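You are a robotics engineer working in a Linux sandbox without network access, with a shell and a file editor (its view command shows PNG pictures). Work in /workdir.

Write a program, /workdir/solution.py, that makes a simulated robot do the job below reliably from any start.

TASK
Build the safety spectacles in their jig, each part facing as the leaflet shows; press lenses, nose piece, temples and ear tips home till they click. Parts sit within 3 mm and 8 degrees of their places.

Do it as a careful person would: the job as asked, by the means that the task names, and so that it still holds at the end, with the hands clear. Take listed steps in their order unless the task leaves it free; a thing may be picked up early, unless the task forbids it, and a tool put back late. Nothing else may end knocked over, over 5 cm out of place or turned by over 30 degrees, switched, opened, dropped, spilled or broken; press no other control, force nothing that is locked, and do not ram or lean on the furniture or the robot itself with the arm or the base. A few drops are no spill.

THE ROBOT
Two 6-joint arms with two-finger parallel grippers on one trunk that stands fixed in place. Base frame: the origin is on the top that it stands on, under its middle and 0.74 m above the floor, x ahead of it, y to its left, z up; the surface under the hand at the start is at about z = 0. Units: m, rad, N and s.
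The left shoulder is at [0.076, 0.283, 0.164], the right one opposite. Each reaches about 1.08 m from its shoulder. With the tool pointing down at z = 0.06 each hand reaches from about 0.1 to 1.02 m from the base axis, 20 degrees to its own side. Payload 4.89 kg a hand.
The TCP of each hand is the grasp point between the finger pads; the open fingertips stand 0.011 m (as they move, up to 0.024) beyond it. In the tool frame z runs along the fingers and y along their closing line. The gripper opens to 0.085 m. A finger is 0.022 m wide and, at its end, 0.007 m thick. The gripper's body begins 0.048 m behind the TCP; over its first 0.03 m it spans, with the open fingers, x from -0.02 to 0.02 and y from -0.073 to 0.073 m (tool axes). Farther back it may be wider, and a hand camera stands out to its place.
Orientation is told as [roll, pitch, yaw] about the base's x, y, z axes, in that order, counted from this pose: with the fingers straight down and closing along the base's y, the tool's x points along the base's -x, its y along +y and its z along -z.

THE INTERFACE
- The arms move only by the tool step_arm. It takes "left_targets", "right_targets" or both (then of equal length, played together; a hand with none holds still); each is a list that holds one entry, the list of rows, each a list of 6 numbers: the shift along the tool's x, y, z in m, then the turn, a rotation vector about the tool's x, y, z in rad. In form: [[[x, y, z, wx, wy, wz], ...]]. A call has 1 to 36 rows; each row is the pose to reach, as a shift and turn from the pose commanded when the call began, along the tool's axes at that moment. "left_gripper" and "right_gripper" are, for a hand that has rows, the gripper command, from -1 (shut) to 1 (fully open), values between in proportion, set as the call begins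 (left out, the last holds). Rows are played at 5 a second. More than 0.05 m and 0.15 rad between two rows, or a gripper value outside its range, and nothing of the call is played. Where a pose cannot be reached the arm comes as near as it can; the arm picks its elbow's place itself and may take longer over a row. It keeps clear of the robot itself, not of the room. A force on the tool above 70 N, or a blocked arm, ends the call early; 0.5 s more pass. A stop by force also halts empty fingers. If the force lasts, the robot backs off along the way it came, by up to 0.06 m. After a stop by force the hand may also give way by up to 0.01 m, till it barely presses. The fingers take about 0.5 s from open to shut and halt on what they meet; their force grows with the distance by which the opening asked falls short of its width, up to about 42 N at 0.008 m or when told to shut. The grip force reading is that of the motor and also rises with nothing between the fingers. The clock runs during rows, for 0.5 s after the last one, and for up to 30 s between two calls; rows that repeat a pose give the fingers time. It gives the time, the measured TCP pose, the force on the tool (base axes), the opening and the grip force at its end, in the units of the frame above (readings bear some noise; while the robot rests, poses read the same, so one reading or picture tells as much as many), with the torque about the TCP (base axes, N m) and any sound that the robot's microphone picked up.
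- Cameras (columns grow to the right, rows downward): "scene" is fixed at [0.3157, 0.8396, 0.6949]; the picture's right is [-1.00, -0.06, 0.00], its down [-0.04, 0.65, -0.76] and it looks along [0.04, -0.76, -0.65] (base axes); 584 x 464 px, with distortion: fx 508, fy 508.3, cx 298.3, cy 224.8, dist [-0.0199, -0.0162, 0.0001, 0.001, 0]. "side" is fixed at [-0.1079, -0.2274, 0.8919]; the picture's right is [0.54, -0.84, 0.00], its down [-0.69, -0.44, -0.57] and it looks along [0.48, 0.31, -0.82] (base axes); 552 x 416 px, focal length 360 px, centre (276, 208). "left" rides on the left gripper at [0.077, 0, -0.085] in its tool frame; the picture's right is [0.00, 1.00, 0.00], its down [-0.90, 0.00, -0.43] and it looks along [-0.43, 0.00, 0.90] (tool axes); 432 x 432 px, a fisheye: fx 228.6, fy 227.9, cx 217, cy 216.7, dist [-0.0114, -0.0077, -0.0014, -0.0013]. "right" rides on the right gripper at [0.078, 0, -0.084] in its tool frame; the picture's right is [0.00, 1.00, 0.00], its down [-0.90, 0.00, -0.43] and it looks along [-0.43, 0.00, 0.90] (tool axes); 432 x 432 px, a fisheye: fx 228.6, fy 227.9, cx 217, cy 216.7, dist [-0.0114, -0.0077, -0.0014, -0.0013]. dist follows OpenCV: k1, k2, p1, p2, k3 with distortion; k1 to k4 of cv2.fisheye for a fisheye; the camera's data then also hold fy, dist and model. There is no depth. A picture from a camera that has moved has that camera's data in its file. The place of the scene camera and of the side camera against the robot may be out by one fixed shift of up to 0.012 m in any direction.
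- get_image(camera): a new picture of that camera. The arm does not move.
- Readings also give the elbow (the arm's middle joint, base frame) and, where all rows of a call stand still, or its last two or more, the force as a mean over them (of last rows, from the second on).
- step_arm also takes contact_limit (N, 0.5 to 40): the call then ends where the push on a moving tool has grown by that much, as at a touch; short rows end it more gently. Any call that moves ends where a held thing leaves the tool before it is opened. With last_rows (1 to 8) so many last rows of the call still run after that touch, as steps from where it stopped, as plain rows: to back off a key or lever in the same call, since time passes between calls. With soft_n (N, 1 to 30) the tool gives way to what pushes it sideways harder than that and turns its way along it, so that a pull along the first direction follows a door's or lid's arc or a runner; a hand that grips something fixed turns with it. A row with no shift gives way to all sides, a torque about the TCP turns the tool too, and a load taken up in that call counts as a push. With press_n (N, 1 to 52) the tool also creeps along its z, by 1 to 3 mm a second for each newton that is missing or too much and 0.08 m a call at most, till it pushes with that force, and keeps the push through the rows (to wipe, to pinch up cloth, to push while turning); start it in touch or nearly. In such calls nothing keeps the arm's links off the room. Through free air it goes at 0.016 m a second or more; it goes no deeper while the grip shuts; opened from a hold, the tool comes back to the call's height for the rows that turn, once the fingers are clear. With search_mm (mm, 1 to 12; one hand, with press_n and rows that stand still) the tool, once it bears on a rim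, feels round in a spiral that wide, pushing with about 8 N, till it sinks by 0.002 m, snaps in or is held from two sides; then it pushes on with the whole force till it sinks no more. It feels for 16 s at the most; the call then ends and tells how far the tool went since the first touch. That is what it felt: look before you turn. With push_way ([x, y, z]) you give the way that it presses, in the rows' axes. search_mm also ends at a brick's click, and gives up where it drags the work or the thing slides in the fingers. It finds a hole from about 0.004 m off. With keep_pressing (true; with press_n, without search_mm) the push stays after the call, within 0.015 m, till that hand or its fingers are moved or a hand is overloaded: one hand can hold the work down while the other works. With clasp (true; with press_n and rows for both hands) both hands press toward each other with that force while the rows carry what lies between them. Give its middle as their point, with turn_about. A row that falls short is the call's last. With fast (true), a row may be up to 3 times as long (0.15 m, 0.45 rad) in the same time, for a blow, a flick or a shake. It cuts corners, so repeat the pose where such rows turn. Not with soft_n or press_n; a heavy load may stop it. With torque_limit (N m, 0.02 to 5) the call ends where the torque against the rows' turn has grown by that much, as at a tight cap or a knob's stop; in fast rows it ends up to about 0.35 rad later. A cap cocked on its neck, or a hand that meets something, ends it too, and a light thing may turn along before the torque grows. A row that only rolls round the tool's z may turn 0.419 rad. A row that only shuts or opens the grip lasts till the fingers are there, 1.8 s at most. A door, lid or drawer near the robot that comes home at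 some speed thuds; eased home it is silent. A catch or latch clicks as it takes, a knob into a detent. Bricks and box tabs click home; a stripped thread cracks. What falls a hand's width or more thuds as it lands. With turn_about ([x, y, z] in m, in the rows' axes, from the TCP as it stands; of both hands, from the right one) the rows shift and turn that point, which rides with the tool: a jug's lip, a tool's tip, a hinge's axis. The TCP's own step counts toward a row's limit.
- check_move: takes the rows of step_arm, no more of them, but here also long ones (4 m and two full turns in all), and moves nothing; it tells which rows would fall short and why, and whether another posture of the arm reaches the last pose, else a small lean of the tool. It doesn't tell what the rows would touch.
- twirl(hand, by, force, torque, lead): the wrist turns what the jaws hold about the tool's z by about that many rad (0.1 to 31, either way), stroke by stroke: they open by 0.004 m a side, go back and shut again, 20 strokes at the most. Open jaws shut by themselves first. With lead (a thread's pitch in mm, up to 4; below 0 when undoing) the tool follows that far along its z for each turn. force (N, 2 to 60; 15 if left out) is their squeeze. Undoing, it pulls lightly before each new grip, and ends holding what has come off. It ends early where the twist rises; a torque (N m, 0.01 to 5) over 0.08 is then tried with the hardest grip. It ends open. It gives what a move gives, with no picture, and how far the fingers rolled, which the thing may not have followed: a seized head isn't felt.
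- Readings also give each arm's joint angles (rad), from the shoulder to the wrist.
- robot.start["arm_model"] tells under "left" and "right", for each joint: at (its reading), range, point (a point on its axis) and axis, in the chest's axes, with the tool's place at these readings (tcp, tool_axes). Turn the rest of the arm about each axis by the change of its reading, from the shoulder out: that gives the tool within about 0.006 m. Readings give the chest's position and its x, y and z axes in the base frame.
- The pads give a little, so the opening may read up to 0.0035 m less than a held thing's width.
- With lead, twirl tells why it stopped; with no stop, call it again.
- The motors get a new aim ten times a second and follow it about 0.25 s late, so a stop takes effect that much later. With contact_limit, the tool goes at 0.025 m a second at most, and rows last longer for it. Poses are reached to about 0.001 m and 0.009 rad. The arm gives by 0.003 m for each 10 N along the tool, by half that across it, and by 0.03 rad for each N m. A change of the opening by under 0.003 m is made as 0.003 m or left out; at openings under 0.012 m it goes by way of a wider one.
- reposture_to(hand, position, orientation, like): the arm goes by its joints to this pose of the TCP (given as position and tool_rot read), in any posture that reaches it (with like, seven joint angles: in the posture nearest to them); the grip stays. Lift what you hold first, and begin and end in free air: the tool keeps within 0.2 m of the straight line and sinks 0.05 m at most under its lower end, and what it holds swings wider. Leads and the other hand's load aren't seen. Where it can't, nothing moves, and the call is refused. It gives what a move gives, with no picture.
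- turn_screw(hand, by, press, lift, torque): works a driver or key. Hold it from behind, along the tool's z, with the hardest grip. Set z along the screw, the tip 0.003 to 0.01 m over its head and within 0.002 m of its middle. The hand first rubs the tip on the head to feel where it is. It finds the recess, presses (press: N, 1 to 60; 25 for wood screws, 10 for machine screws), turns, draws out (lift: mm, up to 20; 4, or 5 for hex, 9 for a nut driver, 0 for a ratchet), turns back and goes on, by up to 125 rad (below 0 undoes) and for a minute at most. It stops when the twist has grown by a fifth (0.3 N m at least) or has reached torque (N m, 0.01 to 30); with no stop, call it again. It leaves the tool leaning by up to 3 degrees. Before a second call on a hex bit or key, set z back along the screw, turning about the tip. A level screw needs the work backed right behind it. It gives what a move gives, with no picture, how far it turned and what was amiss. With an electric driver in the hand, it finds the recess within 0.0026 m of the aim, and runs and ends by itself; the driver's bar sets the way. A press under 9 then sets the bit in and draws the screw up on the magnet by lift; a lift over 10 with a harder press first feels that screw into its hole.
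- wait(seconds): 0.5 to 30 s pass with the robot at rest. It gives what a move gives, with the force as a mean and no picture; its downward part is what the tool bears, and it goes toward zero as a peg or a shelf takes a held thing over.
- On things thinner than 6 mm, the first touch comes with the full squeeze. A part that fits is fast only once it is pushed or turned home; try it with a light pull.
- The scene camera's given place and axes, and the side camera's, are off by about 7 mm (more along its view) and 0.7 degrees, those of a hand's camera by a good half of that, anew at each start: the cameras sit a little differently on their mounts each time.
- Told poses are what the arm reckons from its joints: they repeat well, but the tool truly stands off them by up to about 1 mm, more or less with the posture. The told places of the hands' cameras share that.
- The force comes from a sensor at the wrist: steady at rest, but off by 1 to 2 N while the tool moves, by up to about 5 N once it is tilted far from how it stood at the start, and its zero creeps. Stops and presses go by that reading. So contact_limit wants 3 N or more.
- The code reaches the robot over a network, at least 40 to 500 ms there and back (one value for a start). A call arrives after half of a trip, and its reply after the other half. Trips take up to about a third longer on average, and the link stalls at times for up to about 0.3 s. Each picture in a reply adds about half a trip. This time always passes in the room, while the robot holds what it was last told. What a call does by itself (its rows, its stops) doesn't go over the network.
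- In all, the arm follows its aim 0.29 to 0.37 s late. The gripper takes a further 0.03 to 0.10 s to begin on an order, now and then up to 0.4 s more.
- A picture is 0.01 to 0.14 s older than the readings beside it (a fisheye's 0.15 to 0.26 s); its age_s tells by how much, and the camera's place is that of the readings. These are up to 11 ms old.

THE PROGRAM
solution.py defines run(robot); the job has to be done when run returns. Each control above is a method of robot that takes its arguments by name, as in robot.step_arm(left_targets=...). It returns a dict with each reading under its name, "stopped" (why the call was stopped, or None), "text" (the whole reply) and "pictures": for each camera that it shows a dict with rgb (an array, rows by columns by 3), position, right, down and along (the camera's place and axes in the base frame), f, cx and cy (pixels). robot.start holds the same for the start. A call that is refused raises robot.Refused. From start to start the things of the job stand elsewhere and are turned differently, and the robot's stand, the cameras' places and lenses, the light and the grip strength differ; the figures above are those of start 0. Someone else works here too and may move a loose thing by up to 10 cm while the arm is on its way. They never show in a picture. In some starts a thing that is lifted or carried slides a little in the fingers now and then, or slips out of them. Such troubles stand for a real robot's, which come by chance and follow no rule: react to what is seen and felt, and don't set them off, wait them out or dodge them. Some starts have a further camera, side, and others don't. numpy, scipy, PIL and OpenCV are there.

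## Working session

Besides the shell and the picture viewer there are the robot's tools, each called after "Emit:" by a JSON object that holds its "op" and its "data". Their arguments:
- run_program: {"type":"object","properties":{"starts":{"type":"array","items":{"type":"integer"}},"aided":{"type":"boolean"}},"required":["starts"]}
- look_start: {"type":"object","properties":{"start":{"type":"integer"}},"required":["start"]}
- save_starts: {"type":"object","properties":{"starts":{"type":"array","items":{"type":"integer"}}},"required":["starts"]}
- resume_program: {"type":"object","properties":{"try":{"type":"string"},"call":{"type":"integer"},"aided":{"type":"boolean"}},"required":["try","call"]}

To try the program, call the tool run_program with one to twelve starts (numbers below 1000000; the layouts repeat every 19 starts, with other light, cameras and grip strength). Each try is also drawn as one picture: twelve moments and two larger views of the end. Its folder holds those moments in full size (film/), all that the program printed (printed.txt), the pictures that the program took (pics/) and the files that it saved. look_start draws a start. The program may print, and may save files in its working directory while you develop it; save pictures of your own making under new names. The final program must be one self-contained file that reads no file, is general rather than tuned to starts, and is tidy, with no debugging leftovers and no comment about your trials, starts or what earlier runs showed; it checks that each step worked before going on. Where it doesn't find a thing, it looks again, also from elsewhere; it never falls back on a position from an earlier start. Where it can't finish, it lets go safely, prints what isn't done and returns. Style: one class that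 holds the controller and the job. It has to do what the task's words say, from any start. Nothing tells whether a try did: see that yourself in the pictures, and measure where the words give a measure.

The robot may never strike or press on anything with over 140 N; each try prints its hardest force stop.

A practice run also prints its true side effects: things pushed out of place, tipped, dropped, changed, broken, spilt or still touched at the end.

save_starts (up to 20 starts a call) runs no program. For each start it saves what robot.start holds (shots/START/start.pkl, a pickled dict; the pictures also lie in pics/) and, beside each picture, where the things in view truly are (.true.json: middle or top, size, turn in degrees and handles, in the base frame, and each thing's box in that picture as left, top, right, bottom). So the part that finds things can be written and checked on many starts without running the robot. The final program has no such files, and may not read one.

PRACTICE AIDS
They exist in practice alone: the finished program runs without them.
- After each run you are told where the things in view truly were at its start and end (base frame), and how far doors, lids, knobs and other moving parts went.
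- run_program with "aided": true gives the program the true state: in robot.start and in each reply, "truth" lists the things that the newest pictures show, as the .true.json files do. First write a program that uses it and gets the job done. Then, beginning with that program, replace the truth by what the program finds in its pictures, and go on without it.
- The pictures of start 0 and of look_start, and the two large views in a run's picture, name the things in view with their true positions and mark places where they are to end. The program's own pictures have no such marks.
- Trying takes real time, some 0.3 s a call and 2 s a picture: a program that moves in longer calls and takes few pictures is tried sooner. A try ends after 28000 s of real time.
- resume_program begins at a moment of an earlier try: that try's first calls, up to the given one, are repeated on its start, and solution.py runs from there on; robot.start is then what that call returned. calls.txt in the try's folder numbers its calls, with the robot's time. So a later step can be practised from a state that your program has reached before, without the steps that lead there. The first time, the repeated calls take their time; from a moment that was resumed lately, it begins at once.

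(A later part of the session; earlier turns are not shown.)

```bash
cd /workdir && wc -l src/*.py && cat src/00_head.py src/10_geometry.py src/15_shapes.py
```

```text
   15 src/00_head.py
   61 src/10_geometry.py
  108 src/15_shapes.py
  231 src/20_arm.py
  511 src/30_vision.py
  781 src/40_robot.py
 1707 total
"""Builds the safety spectacles in their jig."""
import functools
import itertools
import re
from types import SimpleNamespace

import cv2
import numpy as np
from numpy.linalg import norm
from scipy import ndimage
from scipy.spatial import ConvexHull
from scipy.spatial.distance import cdist
from scipy.spatial.transform import Rotation

MM = 0.001


# ---------------------------------------------------------------- poses

def pose(place=(0.0, 0.0, 0.0), axes=None):
    """A 4 x 4 pose from a place and a rotation matrix."""
    T = np.eye(4)
    T[:3, 3] = place
    if axes is not None:
        T[:3, :3] = axes
    return T


def shift(x=0.0, y=0.0, z=0.0):
    return pose((x, y, z))


def turn(axis, degrees):
    return pose(axes=Rotation.from_euler(axis, degrees, degrees=True).as_matrix())


def twist(step):
    """The pose of a shift and a rotation vector, given as six numbers."""
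    return pose(step[:3], cv2.Rodrigues(np.array(step[3:], float))[0])


def untwist(T):
    return np.concatenate([T[:3, 3], Rotation.from_matrix(T[:3, :3]).as_rotvec()])


def nudge(T, step):
    """T shifted, and turned about its own origin, along the outer axes."""
    return pose(T[:3, 3] + step[:3], twist(step)[:3, :3] @ T[:3, :3])


def between(A, B):
    """The six numbers that nudge A onto B."""
    return untwist(pose(B[:3, 3] - A[:3, 3], B[:3, :3] @ A[:3, :3].T))


def inverse(T):
    return pose(-T[:3, :3].T @ T[:3, 3], T[:3, :3].T)


def apply(T, points):
    return np.asarray(points) @ T[:3, :3].T + T[:3, 3]


def gap(A, B):
    """Distance in m and angle in degrees between two poses."""
    step = between(A, B)
    return norm(step[:3]), np.degrees(norm(step[3:]))


def tilt(T):
    """Degrees between a pose's z axis and the vertical."""
    return np.degrees(np.arccos(np.clip(T[2, 2], -1, 1)))


def heading(T):
    return np.degrees(np.arctan2(T[1, 0], T[0, 0]))


# ---------------------------------------------------------------- the things, as convex pieces
# All share the frame's axes: x along the frame, y toward its brow, z up. Sizes are given in mm.

def block(x0, x1, y0, y1, z0, z1):
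    return np.array(list(itertools.product((x0, x1), (y0, y1), (z0, z1)))) * MM


def oval(half_x, half_y, z, fullness):
    angle = (np.arange(32) + 0.5) * np.pi / 16
    x, y = (np.sign(v) * np.abs(v) ** 0.8 for v in (np.cos(angle), np.sin(angle)))
    radius = (np.abs(x) ** fullness + np.abs(y) ** fullness) ** (-1 / fullness)
    return np.column_stack([half_x * radius * x, half_y * radius * y, np.full(32, z)]) * MM


def section(half_x, y0, y1, z0, z1, bevel=0.0):
    """A cut through a rod, from its edge at (y0, z0) to that at (y1, z1)."""
    corners = ((bevel, 0), (0, 0.15), (0, 0.85), (bevel, 1)) if bevel else ((0, 0), (0, 1))
    return MM * np.array([(side * (half_x - cut), y0 + (y1 - y0) * at, z0 + (z1 - z0) * at)
                          for side in (-1, 1) for cut, at in corners])


def rod(*sections):
    return [np.concatenate(pair) for pair in zip(sections, sections[1:])]


def frame_shape():
    pieces = [block(-8.5, 8.5, 2.8, 15.2, 0, 5.6)]
    rim = np.stack([oval(27.8, 20.55, 0, 3.47), oval(27.8, 20.55, 5.0, 3.47),
                    oval(23.0, 15.55, 1.5, 3.65), oval(23.0, 15.55, 0, 3.65)], axis=1)
    for side in (-1, 1):
        pieces += [np.concatenate([rim[k], rim[k - 1]]) + [side * 0.033, 0, 0] for k in range(32)]
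        pieces += [block(side * 61.5, side * 71.5, 1, 17, 0, 7.5), block(side * 58, side * 63, 1, 14.2, 0, 5)]
    return pieces


def nose_wing(side):
    return np.concatenate([block(side * 2.4, side * 6.2, -5, -5, 0.2, 9.6),
                           block(side * 6.3, side * 9.5, -21.7, -21.7, 0.3, 10.0)])


SHIELD_WING = ((-7.6, 0), (-30.7, 0), (-28.7, 15.7), (-19.5, 30.3), (-10.1, 34.7), (-7.6, 34.0))
SHAPES = {
    "frame": frame_shape(),
    "lens": [np.concatenate([oval(24.1, 16.7, 0, 3.7), oval(24.35, 16.9, 7.4, 3.7)])],
    "nose piece": [block(-5.9, 5.9, -5, 5, 0, 9.6), block(-1.9, 1.9, -2.9, 2.9, -4.9, 0),
                   nose_wing(-1), nose_wing(1)],
    "temple": rod(section(2.3, -5.5, 5.5, 0, 0), section(2.2, -5.4, 5.5, 30, 30),
                  section(1.85, -0.5, 5.5, 88, 88), section(1.85, -0.4, 5.5, 115, 115)),
    "side shield": [block(-4.55, 4.55, -7.7, 7.7, 0, 24),
                    MM * np.array([(x, y, z) for x in (-1.15, 1.15) for y, z in SHIELD_WING])],
    "ear tip": rod(section(4.5, -6, 6, 0, 0, 1.5), section(4.5, -6, 6, 15, 15, 1.5),
                   section(4.1, -7.2, 2.6, 22.9, 25.9, 1.5), section(4.1, -13.9, -6.5, 33.7, 38.7, 1.5),
                   section(3.3, -18.7, -12.8, 42, 43, 1.5)),
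    "holder": [block(-85, 85, -70, 70, 0, 12)] + [
        piece for y in (-34, 38) for piece in (block(-66, -54, y - 9, y + 9, 12, 30),
                                               block(-2, 2, y - 5, y + 5, 12, 30))],
    "lens rest": [block(-85, 85, -70, 70, 0, 12), block(-61, -29, 16, 46, 12, 21),
                  block(29, 61, 16, 46, 12, 21)],
    "jig": [block(-99, 99, -44, 44, 0, 8), block(-81, 81, -32, 32, 8, 26), block(-79, 79, -26, 26, 26, 31)],
}
SHAPES["leaflet"] = [block(-210, 210, 0, 40, 0, 298)]
SOCKETS = {kind: [shift(x, y, 0.012) for y in (-0.034, 0.038)] for kind, x in (("temple", -0.06), ("ear tip", 0.06))}
PATIENCE = 14
JIG_HEIGHT = 0.026
TABLE = ((-0.02, -0.58), (0.66, 0.66))
COLOURS = {"frame": "blue", "lens": "amber", "nose piece": "orange", "temple": "striped",
           "side shield": "smoke", "ear tip": "orange", "holder": "solid", "lens rest": "solid"}
# How cool the mat, cream, bare metal and grey look at the mat's brightness and for each step brighter,
# and which of them the pieces of the fixtures show.
COOLNESS = ((-0.025, 0.03), (-0.135, 0.15), (0.0, 0.04), (0.04, 0.025))
SURFACES = {"jig": (2, 2, 1), "holder": (1, 1, 1, 1, 1), "lens rest": (3, 3, 3)}
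# How each part can rest, the way in which it is built in coming first.
ON_A_SIDE = [np.eye(4), turn("y", 90), turn("y", -90)]
RESTS = {"lens": [np.eye(4), turn("x", 180), turn("x", 90), turn("x", -90)],
         "nose piece": [turn("x", 15), turn("x", 180), turn("x", -90),
                        turn("y", 90) @ turn("z", -8), turn("y", -90) @ turn("z", 8)],
         "temple": ON_A_SIDE, "side shield": ON_A_SIDE, "ear tip": ON_A_SIDE}
# Coarser stand-ins, for keeping clear of things.
BULK = dict(SHAPES, frame=[block(-61, 61, -20.5, 20.5, 0, 5.5), block(-71.5, -61.5, 1, 17, 0, 7.5),
                           block(61.5, 71.5, 1, 17, 0, 7.5)],
            lens=[block(-24.3, 24.3, -11, 11, 0, 7.5), block(-21.5, 21.5, -15, 15, 0, 7.5),
                  block(-16, 16, -16.9, 16.9, 0, 7.5)])
# Where the pads may grip: closing axis, spot, width, ideal depth of the spot behind the fingertips,
# and whether the part can be built in from that grip.
HOLDS = {"lens": [("y", (0, 0, 5.5), 33.8, 3, True), ("x", (0, 0, 5.5), 48.7, 3, True)],
         "nose piece": [("x", (0, 2.5, 7), 11.8, 2.5, True), ("y", (0, -8, 5), 26.7, 3, False)],
         "temple": [("x", (0, 2.5, 85), 3.8, 15, True), ("y", (0, 2.5, 100), 5.9, 3, True)],
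         "side shield": [("x", (0, 0, 14), 9.1, 5, True), ("x", (0, -20, 13), 2.3, 5, True),
                         ("y", (0, -11, 16), 36.8, 3, False)],
         "ear tip": [("x", (0, 0, 12), 9, 5, True), ("y", (0, 0, 8), 12, 3, True)]}
# The leaflet's steps in their order: the part and its seat in the frame's axes.
STEPS = [(kind, shift(side * x * MM, y * MM, z * MM)) for kind, x, y, z in (
    ("lens", 33, 0, 1.5), ("nose piece", 0, 9, 5.6), ("temple", 66.5, 9, 7.5),
    ("side shield", 66.5, 9, 7.5), ("ear tip", 66.5, 11.6, 108.6)) for side in ((-1, 1) if x else (0,))]
# The height above its seat at which a part meets the rim, and that at which it waits to be pressed.
RIM = {"lens": 0.004, "nose piece": 0.005, "temple": 0.0065, "side shield": 0.115, "ear tip": 0.014}
CATCH = {"lens": 0.001, "nose piece": 0.001, "temple": 0.0012, "side shield": 0.0, "ear tip": 0.0102}
INSIDE = {"lens": 0.0033, "nose piece": 0.0044, "temple": 0.0037, "side shield": 0.106, "ear tip": 0.0126}
# Where to try for the mouth of a seat, in mm across and along the pads' closing line.
PECKS = ((0, 0), (1.4, 0), (-1.4, 0), (0, 1.2), (0, -1.2), (0, 0), (2.8, 0), (-2.8, 0),
         (1.4, 1.2), (-1.4, -1.2), (1.4, -1.2), (-1.4, 1.2), (4.2, 0), (-4.2, 0))
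APPROACH = {"lens": 0.03, "nose piece": 0.035, "temple": 0.06, "side shield": 0.045, "ear tip": 0.05}
TALLEST = {"lens": 0.08, "nose piece": 0.08, "temple": 0.16, "side shield": 0.19, "ear tip": 0.2}
STANDING = ("lens", "nose piece", "side shield")
AKIN = {"amber": ("amber",), "orange": ("orange", "striped"), "striped": ("striped", "blue", "orange"),
        "smoke": ("smoke",)}
```

```bash
cd /workdir && cat src/20_arm.py && cat dev/build.sh && ls dev runs | head -150
```

```text
# ---------------------------------------------------------------- arm and hand

HANDS = ("left", "right")
OTHER = {"left": "right", "right": "left"}
DOWN = pose(axes=np.diag([-1.0, 1.0, -1.0]))
WIDEST = 0.085
SPARE = 0.007
CAMERA = np.array([0.0775, 0.0, -0.0845])


def hand_pose(place, yaw=0.0, lean=0.0):
    """A tool pose with the fingers down; a positive lean lowers the camera's side."""
    return pose(place) @ turn("z", yaw) @ turn("y", -lean) @ DOWN


def finger_reach(opening):
    """How far the fingertips stand beyond the TCP: they swing on an arc as they shut."""
    return np.sqrt(0.05715 ** 2 - (opening / 2 - 0.0053) ** 2) - 0.0328


def arm_build(model, chest):
    """The lengths and joint ranges of an arm, from the robot's description of it."""
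    point, axis = np.array(model["point"]), np.array(model["axis"])
    side = np.sign(axis[0][2])
    across = side * axis[1]
    tool_z = np.array(model["tool_axes"])[2]
    wrist = point[6] + tool_z * ((point[5] - point[6]) @ tool_z)
    return SimpleNamespace(
        base=point[0] + chest, side=side, ranges=np.array(model["range"])[[0, 1, 3, 4, 5, 6]],
        upper=norm(np.cross(point[3] - point[1], across)), fore=norm(np.cross(point[4] - point[3], across)),
        shoulder=(point[1] - point[0]) @ across, offset=(point[5] - point[0]) @ across,
        wrist=norm(wrist - point[5]), hand=norm(model["tcp"] - wrist))


def wrist_axes(arm, place, tool_z):
    """The wrist's place, the arm's bearing, its sideways axis and the middle wrist axis."""
    wrist = place - arm.hand * tool_z
    x, y = (wrist - arm.base)[:2]
    bearing = np.arctan2(y, x) - arm.side * np.arcsin(min(1.0, arm.offset / np.hypot(x, y)))
    across = np.array([-np.sin(bearing), np.cos(bearing), 0.0])
    middle = np.cross(tool_z, across)
    return wrist, bearing, across, middle / (norm(middle) + 1e-9)


def posture(arm, T):
    """The elbow-up posture at a tool pose: joints, their room to the limits, links as capsules."""
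    tool_z = T[:3, 2]
    wrist, bearing, across, middle = wrist_axes(arm, T[:3, 3], tool_z)
    ahead, inward = np.array([across[1], -across[0], 0.0]), arm.side * across
    knuckle = wrist - arm.wrist * middle
    out, up = (knuckle - arm.base) @ ahead, (knuckle - arm.base)[2]
    bend = np.arccos(np.clip((out ** 2 + up ** 2 - arm.upper ** 2 - arm.fore ** 2)
                             / (2 * arm.upper * arm.fore), -1, 1))
    lift = np.arctan2(out, up) - np.arctan2(arm.fore * np.sin(bend), arm.upper + arm.fore * np.cos(bend))
    joints = np.array([
        arm.side * bearing, lift, bend, lift + bend + np.arctan2(middle[2], middle @ ahead),
        np.arccos(np.clip(tool_z @ inward, -1, 1)), np.arctan2(T[:3, 1] @ middle, -T[:3, 0] @ middle)])
    room = min((joints - arm.ranges[:, 0]).min(), (arm.ranges[:, 1] - joints).min(),
               bend - 0.35, np.sin(joints[4]) - 0.3, 4 * ((wrist - arm.base) @ ahead - 0.08))
    elbow = arm.base + arm.upper * (np.sin(lift) * ahead + [0.0, 0.0, np.cos(lift)])
    forearm_end = knuckle - arm.offset * inward
    links = [(arm.base * [1, 1, 0], arm.base, 0.07),
             (arm.base, arm.base + (arm.shoulder + 0.02) * inward, 0.064),
             (arm.base + arm.shoulder * inward, elbow + arm.shoulder * inward, 0.052),
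             (elbow, elbow + (arm.shoulder + 0.02) * inward, 0.064),
             (elbow, forearm_end, 0.044),
             (forearm_end - 0.025 * inward, knuckle, 0.044),
             (knuckle - 0.025 * middle, wrist, 0.044),
             (wrist - 0.025 * tool_z, T[:3, 3] - 0.105 * tool_z, 0.044)]
    return SimpleNamespace(joints=joints, room=room, links=links)


def straight(A, B, stride=0.045):
    """Poses from A to B, a row apart, the last being B."""
    step = between(A, B)
    count = max(1, int(np.ceil(max(norm(step[:3]) / stride, norm(step[3:]) / 0.14))))
    return [nudge(A, step * k / count) for k in range(1, count + 1)]


def swing(arm, A, B):
    """Like straight, but the hand turns the way round that its last joint allows."""
    rolls = [posture(arm, T).joints[5] for T in (A, B)]
    count = max(len(straight(A, B)), int(abs(rolls[1] - rolls[0]) / 0.14))
    while True:
        way = [A]
        for share in np.arange(1, count + 1) / count:
            blend = A + share * (B - A)
            tool_z = blend[:3, 2] / norm(blend[:3, 2])
            middle = wrist_axes(arm, blend[:3, 3], tool_z)[3]
            unrolled = pose(blend[:3, 3], np.array([-middle, np.cross(middle, tool_z), tool_z]).T)
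            way.append(unrolled @ turn("z", np.degrees(rolls[0] + share * (rolls[1] - rolls[0]))))
        rows = [T for before, after in zip(way, way[1:]) for T in straight(before, after)]
        if len(rows) == count or count > 60:
            return rows
        count += 1 + count // 8


def filled(x, y, z, step, radius):
    """Balls (x, y, z, radius) that fill a box given by its three ranges in mm."""
    axes = [np.linspace(low + radius, high - radius, int(np.ceil((high - low - 2 * radius) / step)) + 1)
            for low, high in (x, y, z)]
    return np.array([(*place, radius) for place in itertools.product(*axes)]) * MM


# A finger, measured from the middle of its tip's inner edge, and what stays still on the hand.
FINGER = np.concatenate([filled((-11, 11), (0, 7), (-10, 0), 3, 0.5),
                         filled((-11, 11), (0, 7), (-38, -8), 4, 3.4),
                         filled((-8, 8), (5, 13.5), (-40, -6), 4, 4),
                         filled((-14, 14), (0, 32), (-58, -39), 7, 7)])
PALM = np.concatenate([filled((-20, 20), (-44, 44), (-105, -49), 12, 12),
                       filled((-16, 16), (-70, 70), (-78, -52), 12, 12),
                       filled((67, 102), (-19, 19), (-119, -82), 9, 9),
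                       filled((36, 76), (-10, 10), (-128, -102), 10, 9)])


@functools.lru_cache(maxsize=500)
def finger_balls(opening):
    """Balls that fill both fingers at an opening, in the tool's axes."""
    finger = FINGER + [0, opening / 2, finger_reach(opening), 0]
    knuckle = np.linspace([0, opening / 2 + 0.022, finger_reach(opening) - 0.05, 0.017],
                          [0, 0.057, -0.066, 0.017], 5)
    half = np.concatenate([finger, knuckle])
    return np.concatenate([half, half * [1, -1, 1, 1]])


def finger_blocks(opening):
    """The two fingers' ends as blocks, a little wider than they are."""
    half, tip = opening / 2 / MM + 0.3, finger_reach(opening) / MM
    return [block(-12, 12, side * half, side * (half + thick), tip - 45, tip - short)
            for side in (-1, 1) for thick, short in ((7.5, -0.7), (14, 5))]


def hand_balls(opening):
    return np.concatenate([finger_balls(opening), PALM])


def link_balls(links):
    return np.concatenate([np.linspace([*a, r], [*b, r], int(norm(b - a) / 0.025) + 2) for a, b, r in links])


def carry(T, balls):
    return np.column_stack([apply(T, balls[:, :3]), balls[:, 3]])


def solids(T, shape):
    """The boxes round a shape's pieces at the pose T, each as its pose and half sizes."""
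    return [(T @ pose((piece.min(0) + piece.max(0)) / 2), (piece.max(0) - piece.min(0)) / 2) for piece in shape]


def packed(boxes):
    """Boxes as arrays: poses, half sizes and half extents along the base's axes."""
    poses, half = (np.array(column) for column in zip(*boxes))
    return poses, half, (np.abs(poses[:, :3, :3]) @ half[..., None])[..., 0]


def clearance(balls, pack):
    """The least distance between balls and packed boxes, up to 0.04; below zero where they overlap."""
    poses, half, extent = pack
    low, high = (balls[:, :3] - balls[:, 3:]).min(0) - 0.04, (balls[:, :3] + balls[:, 3:]).max(0) + 0.04
    near = ((poses[:, :3, 3] + extent > low) & (poses[:, :3, 3] - extent < high)).all(1)
    out = np.abs((balls[:, :3] - poses[near, None, :3, 3]) @ poses[near, :3, :3]) - half[near, None]
    return (norm(np.maximum(out, 0), axis=2) + np.minimum(out.max(2), 0) - balls[:, 3]).min(initial=0.04)


def apart(some, others):
    """The least distance between two sets of balls."""
    return (cdist(some[:, :3], others[:, :3]) - some[:, 3:] - others[:, 3]).min()


POLE = solids(shift(-0.005, 0, 0.1) @ turn("y", -12), [block(-18, 18, -18, 18, 0, 700)])
POLE_PACK = packed(POLE)
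TRUNK = POLE + solids(np.eye(4), [block(-44, 44, -44, 44, 0, 75), block(-100, 70, -28, 28, 75, 104)])
TRUNK_BALLS = link_balls([(np.array(a), np.array(b), radius) for a, b, radius in (
    ((0, 0, 0), (0, 0, 0.04), 0.05), ((-0.07, 0, 0.085), (0.045, 0, 0.085), 0.033),
    ((0, 0, 0.1), (-0.13, 0, 0.7), 0.022))])
PARKED = {"left": hand_pose((0.47, 0.4, 0.42)), "right": hand_pose((0.47, -0.4, 0.42))}
# Raised and turned inward, an arm has its shoulder out of the way of what lies by its foot.
TUCKED = {"left": hand_pose((0.3, 0.1, 0.55)), "right": hand_pose((0.3, -0.1, 0.55))}


# ---------------------------------------------------------------- grips

@functools.cache
def skin(kind):
    """Points spread over and through a part."""
    pieces = []
    for piece in SHAPES[kind]:
        corners = piece[::3] if len(piece) > 16 else piece
        steps = int(np.ptp(piece, axis=0).max() / 0.002) + 2
        pieces.append(np.linspace(corners[:, None], corners[None], steps).reshape(-1, 3))
    points = np.concatenate(pieces)
    return points[np.unique(np.rint(points / 0.0015), axis=0, return_index=True)[1]]


@functools.cache
def grips(kind):
    """The ways to hold a part, each with the tool's pose in the part's axes, the width and a cost."""
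    points, found = skin(kind), []
    for rank, (axis, spot, width, ideal, builds) in enumerate(HOLDS[kind]):
        for angle, side, depth in itertools.product(range(-180, 180, 15), (0, -3, 3, -5.5, 5.5, -8, 8),
                                                    {ideal, 1.5, 3, 0.5 * ideal + 3}):
            tips = hand_pose(np.array(spot) * MM, 90 * (axis == "x"), angle) @ shift(side * MM, 0, depth * MM)
            x, y, z = apply(inverse(tips), points).T
            held = y[(np.abs(x) < 0.011) & (z < 0) & (z > -0.06)]
            if len(held) and abs(np.ptp(held) - width * MM) < 0.0016:
                tool = tips @ shift(0, (held.min() + held.max()) / 2, -finger_reach(np.ptp(held)))
                cost = 0.5 * rank + abs(depth - ideal) / ideal + (side / 8) ** 2
                found.append(SimpleNamespace(tool=tool, width=round(np.ptp(held), 4), builds=builds, cost=cost,
                                             group=(rank, angle)))
    return found


def roomy(kind, T, options, pack):
    """Those of the grips whose fingers have room round a part at T, shut and a little open."""
    steepest = 65 if kind in STANDING else 95
    return [grip for grip in options if 180 - tilt(T @ grip.tool) < steepest and all(
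        clearance(carry(T @ grip.tool, finger_balls(grip.width + spare)), pack) > 0.0006 for spare in (0, SPARE))]


def centred(kind, tool, width):
    """A tool's pose in a part's axes, once the closing pads have squared the part up between them."""
    T = inverse(tool)
    axis = T[:3, np.abs(T[1, :3]).argmax()]
    square = twist(np.concatenate([np.zeros(3), np.cross(axis * np.sign(axis[1]), (0, 1, 0))]))
    pad = shift(z=finger_reach(width) - 0.004)
    T = pad @ square @ inverse(pad) @ T
    x, y, z = apply(T, skin(kind)).T
    held = y[(np.abs(x) < 0.011) & (z < finger_reach(width))]
    return inverse(shift(y=-(held.min() + held.max()) / 2 if len(held) else 0.0) @ T)
#!/bin/bash
cd /workdir; cat src/*.py > solution.py; [ "$1" = final ] || cat dev/wrap.py >> solution.py; python -c "import ast;ast.parse(open('solution.py').read())"; wc -l solution.py
dev:
40_v1.py
40_v2.py
40_v3a.py
base.py
base2.py
bound.pkl
build.sh
cam.py
crop.py
d1.py
d2.py
d3.py
d4.py
d5.py
d6.py
d_s0_left.npy
d_s0_right.npy
e1.py
e10.py
e11.py
e12.py
e2.py
e3.py
e4.py
e5.py
e6.py
e7.py
e8.py
e9.py
ed.py
ex.py
exa.py
fm.py
h1.py
hv.py
hx.py
lib.py
m1.py
m10.py
m11.py
m2.py
m3.py
m4.py
m5.py
m6.py
m7.py
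m8.py
m9.py
mk.sh
mont.py
mounts.pkl
mounts2.pkl
nt.sh
p1.py
p2.py
px.pkl
px.py
px2.pkl
px2.py
px3.py
sc.py
show.py
sl.py
sv.py
sva.py
t1.py
t2.py
t3.py
tp.py
tq.py
truth.py
wrap.py
x_head.py
zv.py

runs:
002_start0
003_start0
004_start0
005_start0
005_start1
005_start2
005_start3
005_start4
005_start5
005_start6
006_start0
007_start0
008_start0
009_start0
010_start0
011_start0
012_start0
013_start0
014_start0
015_start0
016_start0
017_start0
018_start0
019_start1
019_start2
019_start3
020_start0
020_start1
020_start2
020_start3
021_start3
022_start3
023_start0
023_start1
023_start2
023_start3
023_start7
023_start9
024_start0
024_start10
024_start12
024_start13
024_start2
024_start26
024_start4
024_start5
024_start6
024_start8
```

```bash
cd /workdir && sed -n 1,270p src/30_vision.py
```

```text
# ---------------------------------------------------------------- pictures

def ramp(value, zero, one):
    return np.clip((value - zero) / (one - zero), 0, 1).astype(np.float32)


def colour_maps(rgb):
    """How well each pixel fits each colour of the job, with the green mat as the reference."""
    red, green, blue = np.log(cv2.GaussianBlur(rgb, (0, 0), 0.5) + 4).transpose(2, 0, 1)
    mat = (green - red > 0.4) & (green - blue > 0.05) & (green > 3.5)
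    level = np.median(green)
    if mat.sum() > 2000:
        level = np.median(green[mat])
        red = red - np.clip(np.median((red - green)[mat]) + 0.68, -0.08, 0.08)
        blue = blue - np.clip(np.median((blue - green)[mat]) + 0.18, -0.08, 0.08)
    redder, greener = red - green - 0.45 * (green - blue), green - (red + blue) / 2
    maps = {"blue": ramp(blue - np.maximum(red, green), 0.12, 0.32),
            "orange": ramp(red - green, 0.15, 0.38) * ramp(redder, -0.15, 0.0),
            "amber": ramp(green - blue, 0.4, 0.8) * ramp(red - green, -0.15, 0.0) * ramp(redder, 0.1, -0.05),
            "solid": np.maximum(ramp(greener, 0.33, 0.2), ramp(red - green, -0.4, -0.25)),
            "cool": cv2.medianBlur(cv2.GaussianBlur(1.3 * blue - 0.3 * red - green, (0, 0), 0.6), 3),
            "green": cv2.GaussianBlur(greener, (0, 0), 0.6), "light": green - level}
    maps["deep amber"] = maps["amber"] * ramp(green - blue, 0.6, 1.6)
    maps["striped"] = np.minimum(maps["blue"] + maps["orange"], 1)
    return maps


def pixels(view, points):
    """Where points, given in a hand camera's own axes, show in its fisheye picture."""
    radius = np.hypot(points[..., 0], points[..., 1]) + 1e-12
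    angle = np.arctan2(radius, points[..., 2])
    a2, k = np.minimum(angle * angle, 1.7), view.dist
    bent = angle * (1 + a2 * (k[0] + a2 * (k[1] + a2 * (k[2] + a2 * k[3]))))
    return points[..., :2] * (bent / radius)[..., None] * view.focal + view.centre


def sample(image, uv):
    """The image's values at the pixels uv; zero outside it."""
    flat = uv.reshape(-1, 2).astype(np.float32)
    grid = np.concatenate([flat, np.zeros((256 - len(flat) % 256, 2), np.float32)])
    values = cv2.remap(image, grid.reshape(-1, 256, 2), None, cv2.INTER_LINEAR)
    return values.reshape(len(grid), -1)[:len(flat)].reshape(uv.shape[:-1] + image.shape[2:])


def outline(view, shape, T, spacing=2.0):
    """Points on the outline of a shape whose pose in the camera's axes is T.

    Gives for each point the two corners it lies between, its share of the way, and the outward
    direction in the picture.
    """
    corners = apply(T, np.concatenate(shape))
    sight = corners.mean(0) / norm(corners.mean(0))
    right = np.cross([0.0, 1.0, 0.0], sight)
    right /= norm(right)
    depth = np.maximum(corners @ sight, 0.35 * norm(corners, axis=1))
    fine = 2.0
    flat = corners @ np.array([right, np.cross(sight, right)]).T / depth[:, None]
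    flat = ((flat - flat.min(0)) * view.focal[0] * fine + 8).astype(np.float32)
    filled = np.zeros(flat.max(0).astype(int)[::-1] + 9, np.uint8)
    first, second, count = [], [], 0
    for piece in shape:
        hull = cv2.convexHull(flat[count:count + len(piece)], returnPoints=False)[:, 0] + count
        cv2.fillConvexPoly(filled, (flat[hull] * 16).astype(np.int32), 1, shift=4)
        first.append(hull)
        second.append(np.roll(hull, -1))
        count += len(piece)
    first, second = np.concatenate(first), np.concatenate(second)
    sides = flat[second] - flat[first]
    lengths = norm(sides, axis=1) + 1e-9
    ends = np.cumsum(lengths)
    at = np.arange(0.5 * spacing * fine, ends[-1] - 1e-3, spacing * fine)
    side = np.searchsorted(ends, at)
    share = (1 - (ends[side] - at) / lengths[side])[:, None]
    first, second = first[side], second[side]
    outward = sides[side][:, ::-1] * [1, -1] / lengths[side, None]
    beyond = np.rint(flat[first] + share * sides[side] + 1.5 * fine * outward).astype(int)
    free = filled[beyond[:, 1], beyond[:, 0]] == 0
    first, second, share = first[free], second[free], share[free]
    way = corners[second] - corners[first]
    points = corners[first] + share * way
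    tangent = pixels(view, points + 1e-3 * way) - pixels(view, points)
    return first, second, share, tangent[:, ::-1] * [1, -1] / (norm(tangent, axis=1)[:, None] + 1e-15)


def find_edges(view, likeness, uv, outward, reach):
    """How far along outward from uv a coloured area ends, in pixels, and how clearly (0 to 1)."""
    steps = np.arange(-reach - 3, reach + 3.01, 0.5)
    line = uv[:, None] + steps[None, :, None] * outward[:, None]
    total = np.cumsum(sample(likeness, line), axis=1)
    middle = np.arange(6, len(steps) - 6)
    drop = (total[:, middle - 1] - total[:, middle - 6] - total[:, middle + 5] + total[:, middle]) / 5
    best = np.argmax(drop * (1 - 0.4 * (steps[middle] / reach) ** 2), axis=1)
    offset, clear = steps[middle][best], drop[np.arange(len(uv)), best]
    near = np.arange(-2.25, 2.3, 0.5)
    for _ in range(2):
        line = uv[:, None] + (offset[:, None] + near)[..., None] * outward[:, None]
        colour = sample(view.rgb, line)
        inner, outer = colour[:, :2].mean(1), colour[:, -2:].mean(1)
        contrast = ((inner - outer) ** 2).sum(1)
        cover = ((colour - outer[:, None]) * (inner - outer)[:, None]).sum(2) / (contrast[:, None] + 1e-6)
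        offset = offset + np.clip(0.5 * cover[:, 1:-1].sum(1) - 2.0, -1, 1) * contrast / (contrast + 60)
    seen = sample(view.open, line).min(1) > 0.99
    return offset, np.clip(2.5 * clear - 0.4, 0, 1) * contrast / (contrast + 100) * seen, seen


def hidden(eye, points, boxes):
    """Which of the points have one of the boxes between them and the eye."""
    behind = np.zeros(len(points), bool)
    if not boxes or not len(points):
        return behind
    poses, half, extent = packed(boxes)
    low, high = np.minimum(points.min(0), eye), np.maximum(points.max(0), eye)
    near = ((poses[:, :3, 3] + extent > low) & (poses[:, :3, 3] - extent < high)).all(1)
    way = (points - eye).T.astype(np.float32)
    short = 1 - 0.002 / norm(way, axis=0)
    for T, size in zip(poses[near], half[near]):
        start, pace = (eye - T[:3, 3]) @ T[:3, :3], 1 / (T[:3, :3].T.astype(np.float32) @ way + 1e-9)
        middle, span = -start.astype(np.float32)[:, None] * pace, size.astype(np.float32)[:, None] * np.abs(pace)
        enter, leave = (middle - span).max(0), (middle + span).min(0)
        behind |= (enter < leave) & (leave > 0) & (enter < short)
    return behind


def freedom(T, spread, about=None):
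    """The ways in which the pose T may be off, a column each.

    The spread is three mm and three degrees, along and round the axes of the pose about.
    """
    about = pose(T[:3, 3]) if about is None else about
    axes = about[:3, :3]
    ways = np.block([[axes, np.cross(axes.T, T[:3, 3] - about[:3, 3]).T], [np.zeros((3, 3)), axes]])
    return ways * np.concatenate([np.array(spread[:3]) * MM, np.radians(spread[3:])])


def edge_terms(view, camera, shape, colour, T, boxes, reach):
    """For each visible point of an outline: how it moves with the thing and with the camera,
    how far off the edge in the picture is, and how clear that edge is."""
    local = inverse(camera) @ T
    facing = local[:3, 2] @ local[:3, 3] / norm(local[:3, 3])
    if colour == "amber" and abs(facing) > 0.75:
        # Seen at a glancing angle, the wall of a lens is pale: only its nearer face shows.
        shape, colour = [np.split(shape[0], 2)[int(facing < 0)] * (0.983, 0.976, 1)], "deep amber"
    corners = np.concatenate(shape)
    first, second, share, outward = outline(view, shape, local)
    points = apply(local, corners[first] + share * (corners[second] - corners[first]))
    uv, placed = pixels(view, points), apply(camera, points)
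    offset, weight, seen = find_edges(view, view.maps[colour], uv, outward, reach)
    seen &= ~hidden(camera[:3, 3], placed, boxes)
    slope = np.column_stack([((pixels(view, points + step) - uv) * outward).sum(1) / 1e-5
                             for step in 1e-5 * np.eye(3)])
    outer = slope @ camera[:3, :3].T
    return np.column_stack([outer, np.cross(placed - T[:3, 3], outer), -slope, -np.cross(points, slope),
                            offset, weight])[seen]


def fit(shape, colour, T, views, ways, boxes=(), reaches=(6, 4, 2, 2), mount_spread=0.0):
    """Moves a shape in the given ways till its outline lies on the colour's edges in all views.

    With mount_spread, the camera's seat on the hand is found as well. The support is the share of
    the visible outline that has an edge under it, and count the number of its points.
    """
    start, moved = T, np.zeros(12)
    ways = np.block([[ways, np.zeros((6, 6))], [np.zeros((6, 6)), np.eye(6) * mount_spread]])
    for reach in reaches:
        mount = twist((ways @ moved)[6:])
        terms = np.concatenate([edge_terms(view, view.camera @ mount, shape, colour, T, boxes, reach)
                                for view in views])
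        slopes, offset, clear = terms[:, :12] @ ways, terms[:, 12], terms[:, 13]
        step = np.zeros(12)
        for scale in (0.6, 0.4, 0.25, 0.25, 0.25):
            weight = clear / (1 + ((slopes @ step - offset) / (scale * reach)) ** 2)
            normal = slopes.T @ (slopes * weight[:, None]) + np.eye(12)
            step = np.linalg.solve(normal, slopes.T @ (weight * offset) - moved)
        moved = moved + step
        T = nudge(start, (ways @ moved)[:6])
    support = (np.minimum(2 * clear, 1) * ramp(np.abs(slopes @ step - offset), 1.5, 0.5)).sum()
    return SimpleNamespace(pose=T, mount=twist((ways @ moved)[6:]), count=len(terms),
                           support=support / max(len(terms), 12))


def project(view, points):
    return pixels(view, apply(inverse(view.camera), points))


def sight_lines(view, uv):
    """The directions, in the camera's own axes, in which the pixels uv look."""
    flat = (uv - view.centre) / view.focal
    bent = norm(flat, axis=-1, keepdims=True) + 1e-12
    angle, k = bent, view.dist
    for _ in range(3):
        angle = bent / (1 + sum(k[n] * angle ** (2 * n + 2) for n in range(4)))
    return np.concatenate([flat / bent * np.sin(angle), np.cos(angle)], axis=-1)


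def silhouette(view, shape, T):
    """The pixels that a shape covers."""
    image = np.zeros(view.open.shape, np.uint8)
    local = inverse(view.camera) @ T
    for piece in shape:
        points = apply(local, piece)
        if np.ptp(piece, axis=0).max() > 0.08:
            points = np.linspace(points[:, None], points[None], 9).reshape(-1, 3)
            points = points[points[:, 2] > 0.3 * norm(points, axis=1)]
            if len(points) < 3:
                continue
        cv2.fillConvexPoly(image, cv2.convexHull(np.rint(pixels(view, points) * 16).astype(np.int32)), 1, shift=4)
    return image


def lattice(low, high, step):
    return np.stack(np.meshgrid(*(np.arange(a, b + 1e-9, step) for a, b in zip(low, high)), indexing="ij"), -1)


def votes(views, colour, points, boxes=(), radius=0.0005):
    """The mean fit of a colour within a radius of points, over the views that show them, and their number."""
    total = 0
    for view in views:
        width = 1 + int(np.ceil(2 * radius * view.focal[0] / view.camera[2, 3]))
        image = cv2.dilate(view.maps[colour] * view.open, np.ones((width, width), np.uint8))
        vote = sample(np.dstack([image * view.open, view.open]), project(view, points))
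        total = total + (vote * ~hidden(view.camera[:3, 3], points, boxes)[:, None] if boxes else vote)
    return total[..., 0] / (total[..., 1] + 1e-6), total[..., 1]


def match_flat(views, colour, height, patches, yaws, taken=()):
    """The best place on the table for a pattern of (x0, x1, y0, y1 in mm, weight) patches."""
    step = 0.003
    points = lattice((*TABLE[0], height), (*TABLE[1], height), step)[:, :, 0]
    share, count = votes(views, colour, points, radius=0)
    field = ((2 * share - 1) * np.minimum(count, 1)).astype(np.float32)
    for T, half in taken:
        field[(np.abs(apply(inverse(T), points))[..., :2] < half[:2] + 0.004).all(-1)] = -0.3
    size = np.ceil(max(np.hypot(*np.abs(patch[:4]).reshape(2, 2).max(1)) for patch in patches) * MM / step) * step
    around = lattice((-size, -size, 0), (size, size, 0), step)[:, :, 0]
    best = (-np.inf, None)
    for yaw in yaws:
        x, y = np.moveaxis(apply(turn("z", -yaw), around)[..., :2] / MM, -1, 0)
        pattern = np.zeros(x.shape, np.float32)
        for x0, x1, y0, y1, weight in patches:
            pattern[(x0 <= x) & (x <= x1) & (y0 <= y) & (y <= y1)] = weight
        score = cv2.filter2D(field, -1, pattern / np.abs(pattern).sum(), borderType=cv2.BORDER_CONSTANT)
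        if score.max() > best[0]:
            best = score.max(), pose(points.reshape(-1, 3)[score.argmax()] * [1, 1, 0]) @ turn("z", yaw)
    return best


def make_view(picture, balls):
    """A picture with its camera's data; balls fill the robot as it stood."""
    left, _, right = np.linalg.svd(np.array([picture[axis] for axis in ("right", "down", "along")], float).T)
    rgb = np.asarray(picture["rgb"], np.float32)
    return SimpleNamespace(
        rgb=rgb, maps=colour_maps(rgb), balls=balls, told=pose(picture["position"], left @ right),
        focal=np.array([picture["f"], picture["fy"]]), centre=np.array([picture["cx"], picture["cy"]]),
        dist=np.array(picture["dist"]))


def seat_view(view, mount):
    """Gives a view its true place and marks the pixels that the robot leaves open."""
    view.camera = view.told @ mount
    mask = np.zeros(view.rgb.shape[:2], np.uint8)
    cv2.circle(mask, tuple(np.rint(view.centre).astype(int)), int(1.02 * view.focal[0]), 1, -1)
    centres = apply(inverse(view.camera), view.balls[:, :3])
    distance, radius = norm(centres, axis=1), view.balls[:, 3]
    shown = (distance > radius + 0.02) & (centres[:, 2] > 0.2 * distance)
    sizes = 1.1 * view.focal[0] * np.arcsin(radius[shown] / distance[shown]) + 1.5
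    for (u, v), size in zip(16 * pixels(view, centres[shown]), 16 * sizes):
        cv2.circle(mask, (int(u), int(v)), int(size), 0, -1, shift=4)
    view.open = mask.astype(np.float32)
```

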